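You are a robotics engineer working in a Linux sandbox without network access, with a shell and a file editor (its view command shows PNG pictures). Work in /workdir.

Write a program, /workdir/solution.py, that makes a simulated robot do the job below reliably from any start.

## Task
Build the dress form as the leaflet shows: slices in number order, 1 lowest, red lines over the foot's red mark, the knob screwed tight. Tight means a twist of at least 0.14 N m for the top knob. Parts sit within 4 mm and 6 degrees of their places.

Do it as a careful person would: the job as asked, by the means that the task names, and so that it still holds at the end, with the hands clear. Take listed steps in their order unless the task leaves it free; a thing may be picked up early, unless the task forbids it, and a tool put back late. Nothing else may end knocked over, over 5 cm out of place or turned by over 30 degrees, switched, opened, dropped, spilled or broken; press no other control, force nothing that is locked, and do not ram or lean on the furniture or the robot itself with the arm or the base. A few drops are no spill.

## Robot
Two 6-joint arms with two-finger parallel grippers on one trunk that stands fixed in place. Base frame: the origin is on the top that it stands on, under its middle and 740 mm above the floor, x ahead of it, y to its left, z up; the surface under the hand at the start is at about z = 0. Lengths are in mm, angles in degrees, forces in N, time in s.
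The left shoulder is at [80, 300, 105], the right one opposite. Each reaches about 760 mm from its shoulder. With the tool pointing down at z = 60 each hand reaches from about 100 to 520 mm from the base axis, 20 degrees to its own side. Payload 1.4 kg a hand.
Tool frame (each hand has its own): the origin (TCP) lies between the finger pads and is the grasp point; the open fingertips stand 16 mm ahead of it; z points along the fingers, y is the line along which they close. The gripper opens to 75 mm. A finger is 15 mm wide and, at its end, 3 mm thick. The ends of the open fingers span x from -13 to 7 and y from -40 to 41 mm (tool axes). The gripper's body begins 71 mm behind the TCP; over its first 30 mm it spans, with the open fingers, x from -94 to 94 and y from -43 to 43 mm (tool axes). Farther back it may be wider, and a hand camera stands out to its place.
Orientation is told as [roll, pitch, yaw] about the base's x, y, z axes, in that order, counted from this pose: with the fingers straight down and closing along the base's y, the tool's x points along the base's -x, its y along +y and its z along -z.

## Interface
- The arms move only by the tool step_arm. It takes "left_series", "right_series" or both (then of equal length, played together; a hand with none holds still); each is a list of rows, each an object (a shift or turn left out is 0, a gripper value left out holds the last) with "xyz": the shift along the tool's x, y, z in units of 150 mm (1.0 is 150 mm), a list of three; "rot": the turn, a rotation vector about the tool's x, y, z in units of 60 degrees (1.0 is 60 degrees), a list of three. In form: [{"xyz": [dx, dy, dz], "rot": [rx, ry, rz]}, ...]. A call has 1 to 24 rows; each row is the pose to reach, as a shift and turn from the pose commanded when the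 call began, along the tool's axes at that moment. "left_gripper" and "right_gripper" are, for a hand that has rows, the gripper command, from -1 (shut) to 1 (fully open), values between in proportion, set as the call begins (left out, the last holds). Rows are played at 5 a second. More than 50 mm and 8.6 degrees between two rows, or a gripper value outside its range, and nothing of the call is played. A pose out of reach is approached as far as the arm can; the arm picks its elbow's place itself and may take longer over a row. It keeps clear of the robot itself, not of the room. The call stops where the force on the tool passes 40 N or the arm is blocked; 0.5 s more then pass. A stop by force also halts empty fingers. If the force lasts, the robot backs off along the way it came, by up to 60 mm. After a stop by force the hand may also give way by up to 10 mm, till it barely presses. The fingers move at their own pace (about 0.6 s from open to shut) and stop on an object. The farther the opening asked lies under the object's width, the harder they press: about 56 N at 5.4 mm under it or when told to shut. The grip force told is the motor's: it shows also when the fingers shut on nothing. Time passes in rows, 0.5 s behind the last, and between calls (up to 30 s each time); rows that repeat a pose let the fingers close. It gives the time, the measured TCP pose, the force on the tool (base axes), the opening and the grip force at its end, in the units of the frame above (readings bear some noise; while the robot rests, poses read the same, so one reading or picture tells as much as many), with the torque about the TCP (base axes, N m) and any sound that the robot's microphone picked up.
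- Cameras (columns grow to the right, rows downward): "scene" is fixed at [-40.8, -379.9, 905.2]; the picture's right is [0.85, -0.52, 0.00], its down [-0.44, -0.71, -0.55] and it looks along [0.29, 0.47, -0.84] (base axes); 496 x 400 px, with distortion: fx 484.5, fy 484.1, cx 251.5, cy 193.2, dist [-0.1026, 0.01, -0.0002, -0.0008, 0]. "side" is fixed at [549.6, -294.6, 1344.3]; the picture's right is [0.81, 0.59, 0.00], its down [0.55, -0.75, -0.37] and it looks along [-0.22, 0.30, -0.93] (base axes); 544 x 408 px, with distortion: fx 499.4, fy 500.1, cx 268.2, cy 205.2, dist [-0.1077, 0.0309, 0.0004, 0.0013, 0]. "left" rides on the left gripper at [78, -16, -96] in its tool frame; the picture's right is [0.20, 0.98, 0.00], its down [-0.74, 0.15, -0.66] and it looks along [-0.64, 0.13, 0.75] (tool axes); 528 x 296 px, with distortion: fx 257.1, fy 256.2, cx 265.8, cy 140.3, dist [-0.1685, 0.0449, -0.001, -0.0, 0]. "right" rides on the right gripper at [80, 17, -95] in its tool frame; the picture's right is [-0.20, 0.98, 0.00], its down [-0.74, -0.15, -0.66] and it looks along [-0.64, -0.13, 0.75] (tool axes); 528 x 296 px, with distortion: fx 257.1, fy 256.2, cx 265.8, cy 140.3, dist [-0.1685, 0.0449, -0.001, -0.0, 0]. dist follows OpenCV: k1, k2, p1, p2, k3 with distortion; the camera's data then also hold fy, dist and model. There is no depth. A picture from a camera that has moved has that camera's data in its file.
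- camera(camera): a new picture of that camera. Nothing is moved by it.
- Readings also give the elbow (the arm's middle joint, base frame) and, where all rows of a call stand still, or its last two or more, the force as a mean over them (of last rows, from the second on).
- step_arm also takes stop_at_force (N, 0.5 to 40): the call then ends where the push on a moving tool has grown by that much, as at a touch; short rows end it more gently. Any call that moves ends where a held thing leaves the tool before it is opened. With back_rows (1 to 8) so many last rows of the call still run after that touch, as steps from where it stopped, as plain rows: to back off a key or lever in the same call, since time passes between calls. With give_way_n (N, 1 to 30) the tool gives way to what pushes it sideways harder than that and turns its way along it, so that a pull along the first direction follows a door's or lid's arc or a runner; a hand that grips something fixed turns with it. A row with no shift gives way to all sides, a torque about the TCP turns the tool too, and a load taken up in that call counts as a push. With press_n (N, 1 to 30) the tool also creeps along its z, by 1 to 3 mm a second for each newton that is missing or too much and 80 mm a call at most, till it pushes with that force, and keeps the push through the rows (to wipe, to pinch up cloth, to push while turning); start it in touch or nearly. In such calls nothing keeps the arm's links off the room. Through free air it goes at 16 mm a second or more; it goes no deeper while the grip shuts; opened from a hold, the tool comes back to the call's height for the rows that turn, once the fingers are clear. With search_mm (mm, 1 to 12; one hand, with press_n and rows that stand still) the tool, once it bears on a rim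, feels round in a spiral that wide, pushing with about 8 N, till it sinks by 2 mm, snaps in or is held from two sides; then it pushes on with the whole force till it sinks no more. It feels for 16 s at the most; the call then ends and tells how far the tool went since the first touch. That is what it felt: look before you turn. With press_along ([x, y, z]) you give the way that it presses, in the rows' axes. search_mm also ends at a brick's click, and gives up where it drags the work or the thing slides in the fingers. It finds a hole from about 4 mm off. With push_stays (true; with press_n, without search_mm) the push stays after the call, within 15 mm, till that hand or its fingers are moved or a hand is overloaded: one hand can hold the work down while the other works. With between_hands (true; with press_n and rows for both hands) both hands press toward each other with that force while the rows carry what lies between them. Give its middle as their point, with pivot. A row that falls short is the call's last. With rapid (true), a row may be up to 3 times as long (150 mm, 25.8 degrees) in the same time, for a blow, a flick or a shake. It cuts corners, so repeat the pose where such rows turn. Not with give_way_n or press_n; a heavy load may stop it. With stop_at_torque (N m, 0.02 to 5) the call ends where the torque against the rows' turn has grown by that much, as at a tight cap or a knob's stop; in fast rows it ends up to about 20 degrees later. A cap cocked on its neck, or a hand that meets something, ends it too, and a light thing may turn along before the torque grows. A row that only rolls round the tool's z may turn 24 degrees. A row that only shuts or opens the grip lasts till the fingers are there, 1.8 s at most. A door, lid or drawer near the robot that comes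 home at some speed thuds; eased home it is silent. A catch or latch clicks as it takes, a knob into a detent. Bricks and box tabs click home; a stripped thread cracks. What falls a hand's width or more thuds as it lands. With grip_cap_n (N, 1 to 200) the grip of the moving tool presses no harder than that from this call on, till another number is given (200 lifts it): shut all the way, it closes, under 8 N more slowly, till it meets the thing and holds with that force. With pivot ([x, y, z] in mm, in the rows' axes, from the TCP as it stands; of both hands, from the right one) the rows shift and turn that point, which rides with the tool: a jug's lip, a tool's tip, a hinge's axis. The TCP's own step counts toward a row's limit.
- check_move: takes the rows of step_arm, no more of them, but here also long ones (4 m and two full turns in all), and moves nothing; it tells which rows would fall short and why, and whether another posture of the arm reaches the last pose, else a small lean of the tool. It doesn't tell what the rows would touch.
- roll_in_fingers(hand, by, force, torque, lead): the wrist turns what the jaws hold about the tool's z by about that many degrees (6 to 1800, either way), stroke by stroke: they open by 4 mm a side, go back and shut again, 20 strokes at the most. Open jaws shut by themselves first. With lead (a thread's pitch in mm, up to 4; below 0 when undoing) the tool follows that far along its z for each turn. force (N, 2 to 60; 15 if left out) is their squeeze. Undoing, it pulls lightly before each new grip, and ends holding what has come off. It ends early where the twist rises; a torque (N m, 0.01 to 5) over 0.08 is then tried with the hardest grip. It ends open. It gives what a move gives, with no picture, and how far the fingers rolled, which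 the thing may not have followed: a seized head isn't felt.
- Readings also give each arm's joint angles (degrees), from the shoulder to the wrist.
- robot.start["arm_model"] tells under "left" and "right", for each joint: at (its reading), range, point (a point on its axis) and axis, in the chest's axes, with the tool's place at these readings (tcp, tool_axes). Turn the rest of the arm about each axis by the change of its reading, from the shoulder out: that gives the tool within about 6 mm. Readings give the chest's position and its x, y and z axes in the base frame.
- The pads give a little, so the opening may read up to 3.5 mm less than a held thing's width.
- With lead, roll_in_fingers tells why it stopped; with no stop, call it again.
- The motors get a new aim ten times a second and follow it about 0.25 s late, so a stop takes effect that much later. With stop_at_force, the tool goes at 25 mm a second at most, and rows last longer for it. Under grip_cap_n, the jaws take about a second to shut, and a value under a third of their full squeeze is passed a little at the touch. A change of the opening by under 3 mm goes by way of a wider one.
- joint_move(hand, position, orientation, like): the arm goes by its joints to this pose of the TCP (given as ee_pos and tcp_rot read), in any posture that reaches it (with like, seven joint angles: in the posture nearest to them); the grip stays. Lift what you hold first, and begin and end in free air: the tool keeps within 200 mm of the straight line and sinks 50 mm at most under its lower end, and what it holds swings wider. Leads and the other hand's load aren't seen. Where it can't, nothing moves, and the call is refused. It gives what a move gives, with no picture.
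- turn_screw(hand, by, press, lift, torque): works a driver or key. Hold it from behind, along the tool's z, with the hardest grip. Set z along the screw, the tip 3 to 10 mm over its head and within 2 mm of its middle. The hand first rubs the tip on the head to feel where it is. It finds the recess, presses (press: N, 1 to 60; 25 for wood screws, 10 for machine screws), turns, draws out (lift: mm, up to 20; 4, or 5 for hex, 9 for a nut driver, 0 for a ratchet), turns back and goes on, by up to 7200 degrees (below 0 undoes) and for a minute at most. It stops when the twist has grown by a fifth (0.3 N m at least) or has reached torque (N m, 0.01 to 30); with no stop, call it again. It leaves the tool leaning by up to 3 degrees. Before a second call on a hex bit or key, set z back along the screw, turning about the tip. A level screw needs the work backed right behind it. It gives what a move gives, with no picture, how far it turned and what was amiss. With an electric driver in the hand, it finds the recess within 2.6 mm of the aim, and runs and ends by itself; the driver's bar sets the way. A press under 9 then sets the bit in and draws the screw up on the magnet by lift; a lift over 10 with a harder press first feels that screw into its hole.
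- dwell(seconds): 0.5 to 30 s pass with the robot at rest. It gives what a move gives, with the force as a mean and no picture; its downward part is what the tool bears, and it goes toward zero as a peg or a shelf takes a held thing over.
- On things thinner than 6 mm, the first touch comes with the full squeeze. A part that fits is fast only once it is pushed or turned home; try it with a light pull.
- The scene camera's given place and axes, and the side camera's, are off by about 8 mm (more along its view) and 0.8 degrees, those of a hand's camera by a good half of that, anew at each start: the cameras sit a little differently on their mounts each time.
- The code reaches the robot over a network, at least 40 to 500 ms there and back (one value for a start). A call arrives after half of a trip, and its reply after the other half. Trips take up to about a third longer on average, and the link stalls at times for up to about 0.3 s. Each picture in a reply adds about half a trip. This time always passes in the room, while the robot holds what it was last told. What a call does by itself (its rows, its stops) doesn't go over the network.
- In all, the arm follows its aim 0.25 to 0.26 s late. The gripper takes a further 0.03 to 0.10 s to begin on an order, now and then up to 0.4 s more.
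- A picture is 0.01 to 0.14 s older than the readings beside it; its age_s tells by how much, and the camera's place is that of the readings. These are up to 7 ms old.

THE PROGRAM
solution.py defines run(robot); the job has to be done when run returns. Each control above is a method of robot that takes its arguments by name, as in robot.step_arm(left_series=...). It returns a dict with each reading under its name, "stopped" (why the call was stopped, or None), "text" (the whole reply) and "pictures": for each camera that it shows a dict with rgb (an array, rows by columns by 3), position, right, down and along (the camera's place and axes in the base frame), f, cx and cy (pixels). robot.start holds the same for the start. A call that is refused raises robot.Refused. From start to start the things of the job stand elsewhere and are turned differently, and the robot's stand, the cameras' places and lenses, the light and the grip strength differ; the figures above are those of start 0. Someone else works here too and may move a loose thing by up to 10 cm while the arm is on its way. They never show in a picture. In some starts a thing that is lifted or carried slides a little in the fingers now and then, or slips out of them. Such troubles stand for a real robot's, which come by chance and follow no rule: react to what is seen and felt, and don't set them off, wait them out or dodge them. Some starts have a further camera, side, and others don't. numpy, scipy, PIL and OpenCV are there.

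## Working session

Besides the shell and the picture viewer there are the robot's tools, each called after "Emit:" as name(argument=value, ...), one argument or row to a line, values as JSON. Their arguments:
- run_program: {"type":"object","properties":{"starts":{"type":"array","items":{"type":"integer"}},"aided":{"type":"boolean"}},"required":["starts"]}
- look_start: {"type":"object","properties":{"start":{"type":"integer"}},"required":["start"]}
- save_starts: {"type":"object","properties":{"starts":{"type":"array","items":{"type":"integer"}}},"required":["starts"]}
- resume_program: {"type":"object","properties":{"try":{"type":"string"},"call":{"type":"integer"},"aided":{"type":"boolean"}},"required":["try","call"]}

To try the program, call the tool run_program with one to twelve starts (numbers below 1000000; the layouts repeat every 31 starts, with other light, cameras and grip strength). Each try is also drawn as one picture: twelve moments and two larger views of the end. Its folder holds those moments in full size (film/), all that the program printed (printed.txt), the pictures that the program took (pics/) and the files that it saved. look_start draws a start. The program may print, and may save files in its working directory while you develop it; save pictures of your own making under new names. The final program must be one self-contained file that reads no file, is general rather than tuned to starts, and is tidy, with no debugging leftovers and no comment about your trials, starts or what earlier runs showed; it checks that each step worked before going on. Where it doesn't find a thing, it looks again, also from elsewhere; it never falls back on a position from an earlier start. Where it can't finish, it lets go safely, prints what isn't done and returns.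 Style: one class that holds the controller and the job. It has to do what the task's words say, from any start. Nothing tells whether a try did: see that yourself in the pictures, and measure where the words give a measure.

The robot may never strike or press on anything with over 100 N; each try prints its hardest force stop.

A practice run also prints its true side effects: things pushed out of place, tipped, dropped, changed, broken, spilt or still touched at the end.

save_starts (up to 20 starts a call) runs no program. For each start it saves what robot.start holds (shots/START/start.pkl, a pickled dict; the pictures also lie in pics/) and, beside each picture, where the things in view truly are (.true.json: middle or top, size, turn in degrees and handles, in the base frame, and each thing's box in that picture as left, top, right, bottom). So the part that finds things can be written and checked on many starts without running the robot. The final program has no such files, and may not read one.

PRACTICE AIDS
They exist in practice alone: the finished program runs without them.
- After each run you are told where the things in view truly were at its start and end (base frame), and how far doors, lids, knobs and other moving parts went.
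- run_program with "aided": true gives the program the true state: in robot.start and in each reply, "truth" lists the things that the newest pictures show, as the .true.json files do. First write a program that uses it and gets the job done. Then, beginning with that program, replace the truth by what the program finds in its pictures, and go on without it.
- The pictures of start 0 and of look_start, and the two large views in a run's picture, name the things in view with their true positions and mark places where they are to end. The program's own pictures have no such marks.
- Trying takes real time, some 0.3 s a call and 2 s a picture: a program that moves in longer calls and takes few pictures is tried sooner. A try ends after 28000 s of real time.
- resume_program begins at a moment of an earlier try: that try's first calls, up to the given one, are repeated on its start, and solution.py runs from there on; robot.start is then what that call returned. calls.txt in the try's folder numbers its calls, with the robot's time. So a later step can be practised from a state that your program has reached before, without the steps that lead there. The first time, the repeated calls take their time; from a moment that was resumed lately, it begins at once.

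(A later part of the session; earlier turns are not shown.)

```bash
cd /workdir; cat src/f_plan.py
```

```text
    # ---------------------------------------------------------------- planning

    def grip_line(self, name, turn):
        """A part's width between the pads when the hand heads so far from its yaw, and the middle of that width."""
        spans = self.shapes[name].spans[np.round(np.asarray(turn) / 5).astype(int) % 72]
        return np.ptp(spans, axis=-1), spans.mean(-1)

    def open_for(self, name, turn=0):
        return min(np.max(self.grip_line(name, turn)[0]) + 18, FULL_OPEN)

    @staticmethod
    def tip_depth(axes):
        """How far the fingertips reach below the TCP."""
        return -(FINGER[-1, 0] * axes[..., 2, 2:] + FINGER[-1, 1:3] * axes[..., 2, :1]).min(-1)

    def grasp_pose(self, name, place, turn, tilt, height=0):
        """The tool's pose to grip a part at a place, heading so many degrees from the part's yaw."""
        yaw, turn, tilt, height = np.broadcast_arrays(place[..., 2], turn, tilt, height)
        axes = hand_axes(yaw + turn, tilt)
        offset = np.stack([np.full(yaw.shape, -2.5), self.grip_line(name, turn)[1],
                           height + TIP_HEIGHTS.get(name, 2.0) + self.tip_depth(axes)], -1)
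        return place * [1, 1, 0] + apply(rot(2, yaw + turn), offset), axes

    def table_margin(self, hand, name, point, axes, opening):
        """The room to come in along the fingers, grip and lift a part; putting it down needs the same."""
        back = -APPROACH * axes[..., 2]
        points = np.stack([point, point + back / 3, point + back, point + APPROACH * UP], -2)
        return self.margin(hand, points, axes[..., None, :, :], opening, [name])

    def pick_margin(self, hand, name, place, turn, tilt):
        return self.table_margin(hand, name, *self.grasp_pose(name, place, turn, tilt), self.open_for(name, turn))

    def rod_margin(self, hand, name, foot, turn, tilt):
        """The room to bring a part over the rod and down it."""
        heights = np.array([ROD_TOP + 15, max(self.seat(name), ROD_TOP - 85)])
        points, axes = self.grasp_pose(name, foot[..., None, :], np.asarray(turn)[..., None],
                                       np.asarray(tilt)[..., None], heights)
        return self.margin(hand, points, axes, self.open_for(name), [name, "foot"])

    @staticmethod
    def turns(name, step=10):
        """A slice is gripped across its depth, a turned part from any side."""
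        return np.arange(0, 360, 180 if name in SLICES else step)

    def rod_grasps(self, hand, name, places, foot, step=10):
        """Margins by place, turn and tilt of the grips with which a part can also go on the rod."""
        turns = self.turns(name, step)[:, None]
        at_rod = self.rod_margin(hand, name, foot, turns, ROD_TILTS)
        at_rod = at_rod if name in SLICES else at_rod.max(0)
        return np.minimum(self.pick_margin(hand, name, places[..., None, None, :], turns, ROD_TILTS), at_rod)

    def plan_grasp(self, name):
        """A turn and tilt for the building hand to take a part straight to the rod, if there is one."""
        place, turns = self.state[self.slots[name]], self.turns(name)
        margins = self.rod_grasps(self.builder, name, place, self.state[self.slots["foot"]])
        aside = np.abs(wrap(place[2] + turns - self.radial(self.builder, place)))[:, None]
        turn, tilt = np.unravel_index(np.argmax(np.minimum(margins, 12) - aside / 60 - ROD_TILTS / 10), margins.shape)
        return (turns[turn], ROD_TILTS[tilt]) if margins[turn, tilt] > 2.5 else None

    def free_spots(self, name, gap):
        """Points on the table among the parts' places where a thing has this gap all round."""
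        cells = np.argwhere(self.table > self.shapes[name].radius + 12)
        spots = ROOM_CORNER[:2] + ROOM_CELL * (cells + 0.5)
        posts = self.posts([name])
        posts[:, 2] += 35 * (posts[:, 3] > 100)
        free = (length(spots[:, None] - posts[:, :2]) - posts[:, 2]).min(1) > self.shapes[name].radius + gap
        return spots[free & (length(spots[:, None] - self.first_places).min(1) < 130)]

    def free_places(self, name, count):
        """Random free spots for a part, each with a random yaw."""
        spots = self.free_spots(name, 12)
        if not len(spots):
            raise Trouble(f"there is no room on the table for the {name}")
        return np.c_[spots[self.random.integers(len(spots), size=count)], self.random.uniform(0, 360, count)]

    def waiting_places(self, name):
        """Free places for a part, and what each is worth for taking it on to the rod; the best come first."""
        places = self.free_places(name, 500)
        onward = self.rod_grasps(self.builder, name, places, self.state[self.slots["foot"]], 90).max((1, 2))
        order = np.argsort(-onward)
        worth = np.clip(onward, -15, 10) - 8 * (onward < 4) - length((places - self.state[self.slots[name]])[:, :2]) / 100
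        return places[order], worth[order]

    def plan_move(self, name, places, worths):
        """A hand, turn and tilt to take a part up with, so that it can be laid at one of these places."""
        place, count = self.state[self.slots[name]], max(60, (worths > -4).sum())
        grips, plans = [], []
        for hand, turn in itertools.product(self.fit_hands(), range(0, 360, 15)):
            if self.grip_line(name, turn)[0] < FULL_OPEN - 8:
                skew = abs(self.skew(name, turn))
                margins = np.minimum(self.pick_margin(hand, name, place, turn, TABLE_TILTS), 10)
                ease = margins - 4 * (skew > 0) - skew / 30 - np.abs(TABLE_TILTS - 15) / 20
                grips += [(ease[k], margins[k], hand, turn, TABLE_TILTS[k]) for k in np.argsort(-ease)[:3]]
        for ease, margin, hand, turn, tilt in sorted(grips, reverse=True)[:12]:
            room = np.minimum(self.pick_margin(hand, name, places[:count], turn, tilt), margin)
            worth = worths[:count] + ease - margin + room - 20 * (room < min(margin, 2)) - 20 * (room < 2)
            plans.append((worth.max(), room[np.argmax(worth)], hand, turn, tilt))
        _, room, *plan = max(plans, key=lambda plan: plan[0])
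        if room < -16:
            raise Trouble(f"no hand can get at the {name}")
        return plan

    @staticmethod
    def lean_cost(name, axis_rise):
        """Grows with a part's lean when it is let go, up to where it would no longer topple upright."""
        lean = np.degrees(np.arccos(np.clip(axis_rise, -1, 1)))
        return 25 * np.minimum(lean / (72 if name in SLICES else 38), 1.2) ** 2

    def plan_rescue(self, name, lie):
        """A grip on a fallen part with which it can be turned nearest to upright: hand, pose, opening, part's axes."""
        axis, tilts = lie.axes[:, 2], np.arange(-44, 45, 8)
        bed = lie.axes @ rot(1, 180 * (axis[2] < 0)) if abs(axis[2]) > 0.7 else rot(2, bearing(axis))
        corners = self.corners(name) @ lie.axes.T @ bed
        ups = hand_axes(0, np.linspace(-1, 1, 25) * (80 if name in SLICES else 50))[:, 2]
        plans = []
        for hand, quarter, skew in itertools.product(self.fit_hands(), range(0, 360, 90), (-15, 0, 15)):
            axes = hand_axes(quarter + skew, tilts)
            across = corners @ axes[0, :, 1]
            if np.ptp(across) > FULL_OPEN - 8:
                continue
            heights = corners[:, 2].min() + 2 + 10 * length(bed[2, :2]) + self.tip_depth(axes)
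            points = lie.middle + ((across.min() + across.max()) / 2 * axes[..., 1] + np.outer(heights, UP)) @ bed.T
            axes, opening = bed @ axes, min(np.ptp(across) + 18, FULL_OPEN)
            room = self.table_margin(hand, name, points, axes, opening)
            for ends in [lie.axes] + [lie.axes @ rot(1, 180)] * (name in REVERSIBLE):
                worth = (np.minimum(room, 6) + 3 * np.minimum(room, 0) - abs(skew) / 3 + 4 * self.random.random(len(room))
                         - self.lean_cost(name, (ends[:, 2] @ axes @ ups.T).max(-1)))
                k = np.argmax(worth)
                plans.append((worth[k], room[k], hand, points[k], axes[k], opening, ends))
        _, room, *plan = max(plans, key=lambda plan: plan[0], default=(0, -np.inf))
        if room < -16:
            raise Trouble(f"no hand can get at the fallen {name}")
        return plan

    def plan_release(self, hand):
        """The tool's pose to let a leaning part topple upright, or else to leave it where the hand can tilt freely."""
        held, (offset, turn) = self.held[hand], self.load_pose(hand)
        shape, tilts = self.shapes[held.name], np.arange(-84, 85, 7)
        ups = hand_axes(0, tilts)[:, 2]
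        middle = ups @ (offset + shape.height / 2 * turn[:, 2])
        body = np.vstack([BODY_BALLS, CAMERA_BALLS])
        heights = np.maximum(-middle - (self.corners(held.name) @ turn.T @ ups.T).min(0),
                             (6 + body[:, 3] - ups @ body[:, :3].T).max(-1))
        places = self.free_places(held.name, 300)
        points = places[:, None] * [1, 1, 0] + np.outer(heights, UP)
        axes = hand_axes(places[:, 2:], tilts)
        room = np.minimum(self.table_margin(hand, held.name, points, axes, held.opening), 6)
        posts = self.posts()
        alone = (length(places[:, None, :2] - posts[:, :2]) - posts[:, 2]).min(1) - shape.radius
        spacious = np.minimum(alone, 50) / 6 + np.maximum(room[:, np.abs(tilts) == 35].min(1), -10) / 2
        worth = (room - 50 * (room < 2) + spacious[:, None] - self.lean_cost(held.name, ups @ turn[:, 2])
                 - 4 * (heights + middle) / shape.radius)
        best = np.unravel_index(np.argmax(worth), worth.shape)
        return points[best], axes[best]

    @staticmethod
    def skew(name, turn):
        """How far a grip is from the one across a slice's depth."""
        return wrap(2 * turn) / 2 * (name in SLICES)

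    def fit_hands(self):
        """The hands whose errors are known well enough to work with."""
        return [hand for hand in SIDE if np.sqrt(self.spread.diagonal()[self.slots[hand][3:6]]).max() < 1.5]

    def foot_grasp_pose(self, way, turn, tilt):
        """The tool's pose on the rod when the foot has changed its x, y and yaw and been lifted by so much."""
        foot = self.state[self.slots["foot"]] + way[..., :3]
        return foot * [1, 1, 0] + (FOOT_GRIP_HEIGHT + way[..., 3:]) * UP, hand_axes(foot[..., 2] + turn, tilt)

    def plan_foot_stroke(self, goal):
        """The grip on the rod that takes the foot nearest to its goal: hand, turn, tilt, and the foot's way.

        The way is a row of changes of x, y and yaw and of lifts. A grip may be skew: the rod turns to meet it.
        """
        foot = self.state[self.slots["foot"]]
        wanted, far = wrap(goal[2] - foot[2]), length((goal - foot)[:2])
        turn, skew, tilt, swing, shift = (grid.ravel() for grid in np.meshgrid(
            range(0, 360, 90), [-18, 0, 18], [38, 46, 60], np.r_[-80:81:10, wanted], [0, 1] if far > 10 else [0]))
        swing = np.where(swing == wanted, np.clip(wanted - skew, -80, 80), swing)
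        shares = np.clip(np.linspace(-0.2, 1.2, 8), 0, 1)
        ways = np.dstack([np.outer(shift, shares)[..., None] * (goal - foot)[:2], skew[:, None] + np.outer(swing, shares),
                          np.outer(shift, [0] + 6 * [FOOT_LIFT] + [0])])
        points, axes = self.foot_grasp_pose(ways[:, [0, *range(8), 7]], turn[:, None], tilt[:, None])
        points[:, [0, -1]] -= ROD_APPROACH * axes[..., 2][:, [0, -1]]
        gain = shift * (far + 30) - np.abs(wrap(wanted - skew - swing)) - np.abs(skew) / 2 - tilt / 8
        plans = []
        for hand in self.fit_hands():
            margins = self.margin(hand, points, axes, ROD_OPENING, ["foot"])
            worth = gain + 12 * np.minimum(margins, 5) - 30 * (hand != self.builder) + 3 * self.random.random(len(gain))
            best = np.argmax(worth)
            plans.append((worth[best], margins[best], hand, turn[best], tilt[best], ways[best]))
        _, room, *plan = max(plans, key=lambda plan: plan[0])
        if room < 0:
            raise Trouble("no hand can get at the rod")
        return plan

    def plan_foot(self):
        """Chooses the building hand, and a place and yaw for the foot at which that hand can work the rod."""
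        foot = self.state[self.slots["foot"]]
        spots = self.free_spots("foot", 10)
        posts = self.posts(["foot"])
        gaps = length(np.linspace(foot[:2], spots, 12)[..., None, :] - posts[:, :2]) - posts[:, 2] - self.shapes["foot"].radius
        scrapes = np.maximum(np.minimum(gaps[0], 4) - gaps, 0).max((0, 2))
        chosen = np.argsort(scrapes + length(spots - foot[:2]) / 20 + self.random.uniform(0, 20, len(spots)))[:120]
        spots, scrapes = np.vstack([foot[:2], spots[chosen]]), np.r_[0, scrapes[chosen]][:, None]
        moved = length(spots - foot[:2])[:, None]
        loose = [name for name in PARTS if name in self.known and name not in self.stacked]
        plans = []
        for hand in self.fit_hands():
            direct = {name: self.pick_margin(hand, name, self.state[self.slots[name]], self.turns(name, 30)[:, None],
                                             ROD_TILTS[1:3]).max(-1) > 3 for name in loose}
            facing = np.c_[spots, self.radial(hand, spots)]
            sweep = (self.rod_margin(hand, "knob", facing[:, None], np.arange(-40, 41, 10), ROD_TILTS[2]) > 3).sum(1)
            for turn in (0, 180):
                yaws = np.c_[np.full(len(spots), foot[2]), facing[:, 2:] - turn + np.array([-15, 0, 15])]
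                places = np.dstack([np.repeat(spots[:, None], 4, 1), yaws])
                room = self.rod_margin(hand, SLICES[0], places[..., None, :], turn, ROD_TILTS[1:3])
                turned = np.abs(wrap(yaws - foot[2]))
                regrips = sum(not (ok[turn // 180] if name in SLICES else ok.any()) for name, ok in direct.items())
                worth = (2 * np.minimum(room, [8, 14]).mean(-1) + 1.5 * np.minimum(sweep, 8)[:, None] - regrips / 2
                         - 6 * (moved > 0) - moved / 60 - scrapes - 2 * (turned > 0) - turned / 90)
                plans.append((worth.max(), hand, places.reshape(-1, 3)[np.argmax(worth)]))
        return max(plans, key=lambda plan: plan[0])[1:]

    def viewpoints(self, hand, target, distance, tilts):
        """Joint readings, with their headings, that show a point just beyond the fingertips."""
        heading, tilt = (grid.ravel() for grid in np.meshgrid(np.arange(-100, 101, 10), tilts))
        heading = heading + self.radial(hand, target)
        axes = hand_axes(heading, tilt)
        for share in (1, 0.85, 0.7):
            sight = self.mount[hand][0] + share * distance * np.array([-0.43, 0.1 * SIDE[hand], 0.897])
            points = (target - apply(axes, sight))[:, None]
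            good = (self.margin(hand, points, axes[:, None], FULL_OPEN) > 14) & (points[:, 0, 2] > 75)
            if good.sum() > 5:
                break
        return self.joints_for(hand, points[good, 0], axes[good]), heading[good]

    def knob_arc(self):
        """The tool's poses, clockwise round the knob, over the widest arc that the building hand can sweep."""
        foot = self.state[self.slots["foot"]]
        turns = self.radial(self.builder, foot) - foot[2] + KNOB_STEP * np.arange(6, -7, -1)
        arcs = []
        for tilt in ROD_TILTS:
            runs = ndimage.label(self.rod_margin(self.builder, "knob", foot, turns, tilt) > 2)[0]
            arcs += [(turns[runs == run], tilt) for run in range(1, runs.max() + 1)]
        turns, tilt = max(arcs, key=lambda arc: len(arc[0]), default=([], 0))
        if len(turns) < 3:
            raise Trouble("the hand has no room to turn the knob")
        return self.grasp_pose("knob", foot, turns, tilt, self.seat("knob") + 2)
```

```bash
cd /workdir; sed -n 1,280p src/g_job.py
```

```text
    # ---------------------------------------------------------------- looking round

    def survey(self, scatter=0):
        """Views of the whole table from both hands."""
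        views = []
        for hand in ("right", "left"):
            self.use(hand)
            for q in SURVEY:
                self.travel(hand, q + scatter * self.random.uniform(-1, 1, 6) * [1, 0, 0, 0, 1, 1], 0)
                views.append(self.look(hand))
        return views

    def explore(self):
        """Learns the arms' errors, finds the things and maps the room, keeping high until that is known."""
        self.set_room(np.where(length(np.abs(self.cells()) - [60, 300]) > 150, 270, -100))
        for hand in SIDE:
            self.rise(hand, 315)
        views = self.survey()
        self.calibrate_roughly(views)
        if not self.known:
            raise Trouble("no slice is in sight")
        for index, view in enumerate(views):
            if index % len(SURVEY) < 2:
                self.observe_fingers(view)
            for name in sorted(self.known):
                self.observe(view, name)
        for name in SLICES + ["foot", "collar", "knob", "neck", "stem", "hem plate"]:
            if name not in self.known:
                self.find(name, views)
            self.first_places = np.array([self.place(known)[0][:2] for known in self.known])
        self.map_room(views)

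    def views_of(self, target, distance, tilts, count):
        """Views of a point, by the building hand if it can: the handiest one, or several from different sides."""
        for hand in sorted(self.fit_hands(), key=lambda hand: hand != self.builder):
            choices, headings = self.viewpoints(hand, target, distance, tilts)
            if len(choices):
                self.use(hand)
                for share in np.linspace(0.1, 0.9, count):
                    aside = np.abs(headings - np.quantile(headings, share)) * (count > 1)
                    self.travel(hand, choices[np.argmin(length(choices - self.aim[hand]) + 10 * aside)])
                    yield self.look(hand)
                return

    def looks_for(self, name):
        """Sets of views in which to search for a thing: round where it last was, then all over the table."""
        views = list(self.views_of(self.place(name)[0], 380, range(-20, 21, 10), 3)) if self.place(name)[0].any() else []
        if views:
            yield views
        yield self.survey(10)

    def search(self, name, rescues=0):
        """Looks for a thing that is not where it was, and stands it up if it has fallen. Tells if it was found."""
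        self.known.discard(name)
        if name == "foot":
            return any(self.find(name, views, 0.7) for views in self.looks_for(name))
        for spot in (spot for views in self.looks_for(name) for spot in self.likely_spots(name, views)):
            views = list(self.views_of(spot, 250, range(-20, 31, 10), 4))
            if not views:
                continue
            lie = self.make_out(name, views, spot)
            raised = lie.score > 0.4 and lie.middle[2] > self.shapes[name].height / 2 + 4
            if (rescues or not raised) and self.find(name, views, 0.75):
                return True
            if lie.score > 0.4:
                if rescues > 3:
                    raise Trouble(f"the {name} won't stand upright")
                self.rescue(name, lie)
                return self.search(name, rescues + 1)
        return False

    def locate(self, name):
        if name not in self.known and not self.search(name):
            raise Trouble(f"the {name} is not to be found")

    def observe_form(self, view):
        """Learns from the rod, the foot and the top of the stack. Tells which of them the view bears out."""
        names = SLICES[-1:] + ["neck", "collar"] if "knob" in self.stacked else ["foot"] + self.stacked[-2:] + ["rod"]
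        for retry in (True, False):
            fits = {name: self.observe(view, name) for name in names}
            seen = {name for name, found in fits.items() if found and found.good}
            if seen or not retry or not any(fits.values()):
                return seen
            self.unsettle("foot", 3)

    def check_foot(self):
        """Looks at the foot from two sides, and searches for it if it is not where it should be."""
        views = self.views_of(self.place("foot")[0] + 40 * UP, 330, [0, 10, 20, 30], 2)
        if not any([self.observe_form(view) - {"rod"} for view in views]):
            self.known.discard("foot")
            self.locate("foot")

    # ---------------------------------------------------------------- holding parts

    def load_pose(self, hand):
        """The held part's pose in the tool's frame."""
        place, turn = self.camera_mount(hand)
        return place + turn @ self.held[hand].point, turn @ self.held[hand].axes

    def carry_pose(self, hand, point, axes):
        """The tool's pose at which the held part has this pose."""
        offset, turn = self.load_pose(hand)
        return point - apply(axes @ turn.T, offset), axes @ turn.T

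    def load_place(self, hand):
        """Where the held part's base is."""
        point, axes = self.pose(hand)
        return point + axes @ self.load_pose(hand)[0]

    def load_balls(self, hand):
        if not self.held[hand]:
            return None
        shape, (offset, turn) = self.shapes[self.held[hand].name], self.load_pose(hand)
        rim = rot(2, np.arange(90, 450, 30))[..., 0] * (shape.spans[::6, 1:] - 6)
        centres = np.vstack([rim, [0, 0, 0]]) + shape.height / 2 * UP
        return np.c_[offset + centres @ turn.T, np.full(len(centres), max(shape.height / 2 + 2, 8))]

    def feel_load(self, hand):
        """Notices by the fingers' opening that the held part has slipped out."""
        held = self.held[hand]
        if held and self.opening(hand) < 0.5 * held.width:
            self.lose(held.name, self.load_place(hand))
            self.held[hand] = None
            raise Trouble(f"the {held.name} slipped out of the fingers")

    def measure_load(self, view, spins=()):
        """Finds in a view how the part sits in the fingers; it may have slid, spun, or swung about the closing line."""
        held, turn = self.held[view.hand], self.camera_mount(view.hand)[1]
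        frame = np.kron(np.eye(2), turn)
        pivot, best = self.relative(view, "tool")[0], None
        trials = [(0, 0, 1), *((0, spin, 3) for spin in spins), *((swing, 0, 3) for swing in (0, -12, 12, -25, 25))]
        for swing, spin, doubt in trials:
            tip = from_rotvec(swing * turn[1])
            spread = frame.T @ np.diag(np.square(doubt * np.array([1.5, 1.5, 1.5, 1.5, 2, 2]))) @ frame
            found = self.fit(view, self.shapes[held.name], pivot + tip @ (held.point - pivot),
                             tip @ held.axes @ rot(2, spin), spread, view.finger_depth)
            if found and (best is None or found.score * found.agreement > 1.1 * best.score * best.agreement):
                best = found
            if best and best.score * best.agreement > 0.85 * held.clarity:
                break
        if best is None or best.score * best.agreement < 0.15:
            raise Trouble(f"the {held.name} can't be made out in the fingers")
        held.point, held.axes, held.clarity = best.point, best.axes, best.score * best.agreement
        view.hand_depth = self.draw(view, view.finger_depth.copy(), self.shapes[held.name], held.point, held.axes)
        return best

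    def confirm(self, view, name):
        """Checks in a close view that a part still lies where it is believed to be, and refines that place."""
        self.unsettle(name, [1, 1, 1.5])
        found = self.observe(view, name)
        there = [seen for seen in self.spot_slices(view) if length(seen.place[:2] - self.place(name)[0][:2]) < 15]
        if not (found and found.good) or any(seen.name != name and seen.likeness > 0.62 for seen in there):
            self.known.discard(name)
            raise Trouble(f"the {name} is not where it was")

    def pick(self, hand, name, turn, tilt):
        """Takes a part up from the table."""
        def goal(back):
            point, axes = self.grasp_pose(name, self.state[self.slots[name]], turn, tilt)
            return point - back * axes[:, 2], axes

        self.use(hand)
        self.travel(hand, self.joints_for(hand, *goal(APPROACH)), self.open_for(name, turn))
        self.confirm(self.look(hand), name)
        self.slide(hand, *goal(28))
        view = self.look(hand)
        self.confirm(view, name)
        self.slide(hand, *goal(0), stride=8)
        self.settle(hand, *goal(0), within=1.0)
        skew = self.skew(name, turn)
        self.grip(hand, 0, GENTLE_GRIP if skew or name in TAPERED else FULL_GRIP)
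        # A slice that is gripped askew may spin toward its narrowest width.
        spins = np.linspace(0, skew, int(abs(skew) / 10) + 1)
        spins = spins[np.abs(self.opening(hand) + 2 - self.grip_line(name, turn - spins)[0]) < 5 + 3 * (skew != 0)]
        if not len(spins):
            self.grip(hand, self.open_for(name, turn))
            self.slide(hand, *goal(APPROACH))
            self.known.discard(name)
            raise Trouble(f"the fingers missed the {name}")
        self.lift(hand, name, *self.place(name), self.open_for(name, turn), turn, spins)

    def lift(self, hand, name, point, axes, opening, turn=0, spins=()):
        """Lifts a part that was gripped in this pose, and looks how it sits in the fingers."""
        camera, camera_axes = self.camera_pose(SimpleNamespace(hand=hand, q=self.joints(hand), way=self.way[hand]))
        self.held[hand] = SimpleNamespace(name=name, point=(point - camera) @ camera_axes, axes=camera_axes.T @ axes,
                                          width=self.opening(hand), clarity=0.5, opening=opening, turn=turn)
        self.rise(hand, self.pose(hand)[0][2] + APPROACH)
        self.measure_load(self.look(hand), spins)

    def rescue(self, name, lie):
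        """Takes up a fallen part as it lies and puts it down upright, or at least where that is easier to do."""
        hand, point, axes, opening, part_axes = self.plan_rescue(name, lie)
        self.put(name, np.r_[lie.middle[:2], bearing(lie.axes[:, 0])], 5)
        try:
            self.use(hand)
            self.travel(hand, self.joints_for(hand, point - APPROACH * axes[:, 2], axes), opening)
        finally:
            self.known.discard(name)
        self.slide(hand, point, axes, stride=8)
        self.settle(hand, point, axes, within=1.0)
        self.grip(hand, 0, GENTLE_GRIP)
        if self.opening(hand) < 5:
            self.grip(hand, opening)
            return self.back_off(hand)
        self.lift(hand, name, lie.middle - self.shapes[name].height / 2 * part_axes[:, 2], part_axes, opening)
        self.free_hands()

    def let_go(self, hand):
        """Opens the fingers and draws back along them."""
        held, self.held[hand] = self.held[hand], None
        self.grip(hand, held.opening if held else ROD_OPENING)
        self.back_off(hand)

    def back_off(self, hand):
        point, axes = self.pose(hand)
        ways = np.linspace(point - APPROACH * axes[:, 2], point, 12, endpoint=False)
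        reached = self.joint_room(hand, self.joints_for(hand, ways, axes)) > 0
        if reached.any():
            self.slide(hand, ways[np.argmax(reached)])

    def put_down(self, hand, place):
        """Sets the held part on the table."""
        def goal(height):
            return self.carry_pose(hand, np.r_[place[:2], height], rot(2, place[2]))

        name = self.held[hand].name
        self.travel(hand, self.joints_for(hand, *goal(APPROACH)))
        self.measure_load(self.look(hand))
        self.slide(hand, *goal(10))
        self.slide(hand, *goal(-1), stride=6)
        self.put(name, np.r_[self.load_place(hand)[:2], place[2]], [2, 2, 4])
        self.let_go(hand)
        self.confirm(self.look(hand), name)

    def lay_aside(self, hand, places, worths):
        """Puts the held part down at the best of these places that the hand has room for, as it holds the part."""
        held = self.held[hand]
        points, axes = self.carry_pose(hand, places * [1, 1, 0], rot(2, places[:, 2]))
        room = self.table_margin(hand, held.name, points, axes, held.opening)
        if room.max() < 1:
            return self.tip_out(hand)
        self.put_down(hand, places[np.argmax(worths + np.minimum(room, 10) - 40 * (room < 2))])

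    def tip_out(self, hand):
        """Lets go, close over the table, of a part that the hand can't set down flat."""
        name, (point, axes) = self.held[hand].name, self.plan_release(hand)
        self.travel(hand, self.joints_for(hand, point + APPROACH * UP, axes))
        self.slide(hand, point + UP, axes, stride=8)
        self.lose(name, point)
        self.let_go(hand)

    def free_hands(self):
        for hand, held in self.held.items():
            if held:
                self.lay_aside(hand, *self.waiting_places(held.name))

    # ---------------------------------------------------------------- the job

    def set_foot(self):
        """Turns the foot by its rod, and shifts it if need be, to where the building hand can thread the slices."""
        self.locate("foot")
        for _ in range(6):
            self.builder, goal = self.plan_foot()
            self.check_foot()
            miss = goal - self.state[self.slots["foot"]]
            if length(miss[:2]) < 10 and abs(wrap(miss[2])) < 8:
                return
            self.move_foot(*self.plan_foot_stroke(goal))
            self.check_foot()
        raise Trouble("the foot could not be set right")

    def move_foot(self, hand, turn, tilt, way):
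        """Grips the rod and turns the foot on the table, taking most of its weight if it also has to shift."""
        self.use(hand)
        point, axes = self.foot_grasp_pose(way[0], turn, tilt)
        self.travel(hand, self.joints_for(hand, point - ROD_APPROACH * axes[:, 2], axes), ROD_OPENING)
        if "rod" not in self.observe_form(self.look(hand)):
            return
        while way[1, 3] > 5 and self.slack(hand, self.joints_for(hand, *self.foot_grasp_pose(way, turn, tilt)),
```

```bash
cd /workdir; sed -n 280,520p src/g_job.py; cat t37.py; cat build.py; cat d1.py
```

```text
        while way[1, 3] > 5 and self.slack(hand, self.joints_for(hand, *self.foot_grasp_pose(way, turn, tilt)),
                                           way[:, 3]).min() < 3:
            way = way * [1, 1, 1, 0.85]
        points, axes = self.foot_grasp_pose(way, turn, tilt)
        self.slide(hand, points[0], axes[0])
        self.settle(hand, points[0], axes[0], within=1)
        self.grip(hand, 0)
        try:
            if self.opening(hand) > 2:
                self.trace(hand, points, axes, 6)
        finally:
            point, end_axes = self.pose(hand)
            self.put("foot", self.state[self.slots["foot"]] + way[0, :3]
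                     + np.r_[(point - points[0])[:2], to_rotvec(end_axes @ axes[0].T)[2]], [5, 5, 7])
            self.let_go(hand)

    def fetch(self, name):
        """Takes a part in the building hand, first laying it elsewhere if it can't go from where it is to the rod."""
        for _ in range(4):
            self.locate(name)
            grasp = self.plan_grasp(name)
            if grasp:
                return self.pick(self.builder, name, *grasp)
            places, worths = self.waiting_places(name)
            hand, turn, tilt = self.plan_move(name, places, worths)
            self.pick(hand, name, turn, tilt)
            self.lay_aside(hand, places, worths)
        raise Trouble(f"no grip takes the {name} to the rod")

    def rod_pose(self, height, offset=(0, 0, 0)):
        """The tool's pose with its part's base at a height on the rod, offset along and across the hand and in yaw."""
        held, (point, axes) = self.held[self.builder], self.place("foot")
        shift = axes @ rot(2, held.yaw + held.turn) @ [offset[0], offset[1], height]
        return self.carry_pose(self.builder, point + shift, axes @ rot(2, held.yaw + offset[2]))

    def aim_at_rod(self):
        """Brings the held part over the rod, looking at both until they line up."""
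        hand, held = self.builder, self.held[self.builder]
        rooms = {}
        for held.yaw in [0] if held.name in SLICES else range(0, 360, 10):
            points, axes = map(np.array, zip(self.rod_pose(ROD_TOP + 15), self.rod_pose(self.release_height())))
            aside = abs(wrap(bearing(axes[0, :, 2]) - self.radial(hand, points[0])))
            rooms[held.yaw] = min(self.margin(hand, points, axes, held.opening, ["foot"]), 6) - aside / 30
        held.yaw = max(rooms, key=rooms.get)
        if rooms[held.yaw] < -6:
            raise Trouble(f"the {held.name} sits too badly in the fingers")
        self.travel(hand, self.joints_for(hand, *self.rod_pose(ROD_TOP + 15)))
        for _ in range(3):
            view = self.look(hand)
            self.measure_load(view)
            seen = self.observe_form(view)
            if seen and length(self.rod_pose(ROD_TOP + 15)[0] - self.pose(hand)[0]) < 3:
                return
            self.slide(hand, *self.rod_pose(ROD_TOP + 15))
        if not seen:
            self.free_hands()
            self.set_foot()
            raise Trouble("the rod is not where it was")

    def release_height(self):
        return max(self.seat() + 1.5, ROD_TOP - 85)

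    def lower(self, height, offset):
        """Lowers the held part along the rod. Tells whether it got there; the soft arm gives way if it is held up."""
        self.slide(self.builder, *self.rod_pose(height, offset), stride=6)
        return self.load_place(self.builder)[2] < height + 5

    def hover(self, height, offset):
        self.slide(self.builder, *self.rod_pose(height, offset))
        self.settle(self.builder, *self.rod_pose(height, offset))

    def wiggle(self, height, radius, rounds):
        """Keeps bearing on the held part and leads it round a narrowing spiral, with a little twist."""
        shares = np.linspace(1, 0, 10 * rounds)
        offsets = [(0, 0, 0)] + [share * rot(2, 360 * rounds * share)[[0, 1, 1], 0] * [radius, radius, 6] for share in shares]
        self.trace(self.builder, *map(np.array, zip(*(self.rod_pose(height, offset) for offset in offsets))), 4)
        self.unsettle("foot", 1)

    def lift_off(self):
        """Lifts the held part clear of the rod's end and looks at both again."""
        hand = self.builder
        self.slide(hand, self.pose(hand)[0] + (ROD_TOP + 15 - self.load_place(hand)[2]) * UP, lag=0)
        self.unsettle("foot", 1.5)
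        view = self.look(hand)
        self.measure_load(view)
        self.observe_form(view)

    def thread(self):
        """Puts the held part on the rod, trying a little to each side if it meets the rod's end."""
        hand, release = self.builder, self.release_height()
        over_stud, on_shaft = max(ROD_TOP - 12, release), max(ROD_TOP - 27, release - 1.5)
        for offset in ROD_TRIES:
            self.hover(ROD_TOP + 4, offset)
            if self.lower(over_stud, offset):
                if not self.lower(on_shaft, offset):
                    self.wiggle(on_shaft, 5, 2)
                if self.load_place(hand)[2] < on_shaft + 5:
                    return self.lower(release, offset)
            self.lift_off()
        raise Trouble(f"the {self.held[hand].name} does not go on the rod")

    def stack(self, name):
        """Fetches a part, threads it and checks that it has slid to its seat. One lost over the rod may be there."""
        if name not in self.known and length(self.place(name)[0] - self.place("foot")[0]) < 30 and self.seated(name):
            return
        self.fetch(name)
        self.aim_at_rod()
        try:
            self.thread()
        except Trouble:
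            if self.held[self.builder] and self.load_place(self.builder)[2] > ROD_TOP - 5:
                raise
        self.unsettle("foot", 0.7)
        self.lose(name, self.place("foot")[0])
        self.let_go(self.builder)
        if not self.seated(name):
            if self.search(name):
                raise Trouble(f"the {name} is not on the rod")
            self.stacked.append(name)
            print(f"The {name} was let go on the rod, but its seat could not be made out.")

    def seated(self, name):
        """Counts a part as stacked if a view, from where the hand is or from elsewhere, shows it on its seat."""
        self.stacked.append(name)
        seat, seen = self.place("foot")[0] + self.seat() * UP, False
        try:
            seen = self.seat(name) > 130 and name in self.observe_form(self.look(self.builder))
            seen = seen or any(name in self.observe_form(view) for count in (1, 3)
                               for view in self.views_of(seat, 280, range(0, 61, 10), count))
        finally:
            if not seen:
                self.stacked.pop()
        return seen

    def held_gap(self):
        """Looks how far the held part's base is above the collar."""
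        view = self.look(self.builder)
        point = self.measure_load(view).point
        self.observe_form(view)
        collar, axes, _ = self.relative(view, "collar")
        found = self.observe(view, "collar")
        return (point - (found.point if found and found.good else collar)) @ axes[:, 2] - self.shapes["collar"].height

    def start_knob(self):
        """Fetches the knob and feels for the stud's tip, which lets it sink a little once it is in the hole."""
        hand, wanted = self.builder, KNOB_STARTED
        self.fetch("knob")
        self.aim_at_rod()
        for offset in ROD_TRIES:
            self.hover(ROD_TOP + 3, offset)
            self.lower(ROD_TOP - 6, offset)
            for radius in (3, 5):
                self.wiggle(ROD_TOP, radius, radius - 1)
                gap = self.held_gap()
                if gap < wanted:
                    self.slide(hand, self.pose(hand)[0], lag=1.5)
                    self.stacked.append("knob")
                    return self.let_go(hand)
                wanted = np.clip(gap - 2, wanted, KNOB_STARTED + 0.7)
            self.lift_off()
        raise Trouble("the knob does not go on the stud")

    def knob_gap(self):
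        """Looks how far the knob is above the collar. If it isn't on the rod, it counts as loose again."""
        view = self.look(self.builder)
        self.observe_form(view)
        point, axes, _ = self.relative(view, "knob")
        frame = np.kron(np.eye(2), axes)
        spread = frame @ np.diag(np.square([1.2, 1.2, 2.5, 1.5, 1.5, 0.1])) @ frame.T
        found = self.fit(view, self.shapes["knob"], point + 3 * axes[:, 2], axes, spread, view.hand_depth)
        if found is None or found.score * found.agreement < 0.2:
            self.stacked.remove("knob")
            self.known.discard("knob")
            self.back_off(self.builder)
            raise Trouble("the knob is not on the stud")
        return (found.point - point) @ axes[:, 2]

    def turn_knob(self, twists, force):
        """One clockwise stroke, which ends early if the knob is tight. Gives the angle turned and whether it is."""
        hand, (points, axes) = self.builder, self.knob_arc()
        self.slide(hand, points[0], axes[0])
        self.grip(hand, 0, force)
        turned, tight = 0, False
        for q in self.joints_for(hand, points, axes)[2::2]:
            if tight or self.opening(hand) < 22 or not self.play(hand, self.rows_between(hand, self.aim[hand], q, 30)):
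                break
            turned += 2 * KNOB_STEP
            twists.append(self.reading[hand + "_ft_torque"][2])
            tight = np.mean(twists[-2:]) - np.clip(np.median(twists), 0, 0.1) > KNOB_TWIST
        self.grip(hand, self.open_for("knob"))
        return turned, tight

    def fit_knob(self):
        """Screws the knob down until it takes a firm twist; the form's own weight is all that holds against it."""
        if "knob" not in self.stacked:
            self.start_knob()
        hand, (points, axes) = self.builder, self.knob_arc()
        point, axes = points[len(points) // 2], axes[len(points) // 2]
        self.travel(hand, self.joints_for(hand, point - APPROACH * axes[:, 2], axes), self.open_for("knob"))
        gap, total, twists = self.knob_gap(), 0, [0]
        self.slide(hand, point, axes)
        while total < 9 * 360:
            turned, tight = self.turn_knob(twists, 25 if gap > 5.5 and total < 540 else FULL_GRIP)
            gap, total = self.knob_gap(), total + (1000 if tight else max(turned, 30))
            if tight and gap < 4:
                return self.back_off(hand)
        self.back_off(hand)
        raise Trouble("the knob does not get tight")

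    def persist(self, step, *arguments):
        """Repeats a step that went wrong, a few times at most."""
        for tries_left in range(5, -1, -1):
            try:
                self.free_hands()
                return step(*arguments)
            except Trouble as trouble:
                if not tries_left:
                    raise
                print(f"{trouble}; trying again")

    def build(self):
        try:
            self.explore()
            self.persist(self.set_foot)
            for name in PARTS[:-1]:
                self.persist(self.stack, name)
            self.persist(self.fit_knob)
            print("The dress form is built and its knob is tight.")
        except (Trouble, self.robot.Refused) as trouble:
            print(f"Stopped: {trouble}. Not done: {', '.join(name for name in PARTS if name not in self.stacked)}.")
        for hand in SIDE:
            with contextlib.suppress(Trouble, self.robot.Refused):
                self.free_hands()
                self.use(hand)


def run(robot):
    DressFormBuilder(robot).build()
from t10 import *
np.set_printoptions(precision=0)
def why(B,hand,name,place,turn,tilt,op,shift=0):
    p,a=B.grasp_pose(name,place,turn,tilt); p=p+shift*rot(2,place[2]+turn)[:,0]; out=[]
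    for P in (p,p-20*a[:,2],p-60*a[:,2],p+60*UP):
        q=B.joints_for(hand,P,a); c,r=B.balls(hand,q,op); posts=B.posts([name])
        d=np.hypot(np.maximum(length(c[:,None,:2]-posts[:,:2])-posts[:,2],0),np.maximum(c[:,None,2]-posts[:,3],0))-r[:,None]; d[-9:,:6]=99
        i,j=np.unravel_index(d.argmin(),d.shape); out.append('%.0f[b%d p%d %.0f]'%(B.margin(hand,P[None],a[None],op,[name]),i,j,d.min()))
    return ' '.join(out)
for i,name in((17,'slice 9'),(28,'slice 2'),(10,'slice 5')):
    B,T=synth(i); B.known-=set(PARTS[:PARTS.index(name)]); place=T[name]; print(i,name,place,{n:T[n][:2].round() for n in B.known if length(T[n][:2]-place[:2])<130})
    TT=np.array([-42,-35,*TABLE_TILTS,50,58])
    for extra,shift in((18,0),(10,0),(10,15),(10,-15),(10,25),(10,-25)):
        R=[]
        for hand in SIDE:
            for turn in range(0,360,15):
                w=B.grip_line(name,turn)[0]
                if w<67:
                    p,a=B.grasp_pose(name,place,turn,TT); m=B.table_margin(hand,name,p+shift*rot(2,place[2]+turn)[:,0],a,min(w+extra,75)); R.append((m.max().round(),hand,turn,TT[m.argmax()],min(w+extra,75)))
        for m,hand,turn,tilt,op in sorted(R)[::-1][:2]: print('  ',extra,shift,m,hand,turn,tilt,why(B,hand,name,place,turn,tilt,op,shift))
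import sys,glob
s=''.join(open(p).read() for p in sorted(glob.glob('src/*.py')))
if len(sys.argv)>1: s=s[:s.index('\ndef run(robot)')]+'\n'+open('dbg.py').read()+open(sys.argv[1]).read()
compile(s,'solution.py','exec'); open('solution.py','w').write(s)
def run(robot):
    B=Dbg(robot); guarded(B,B.build)
```

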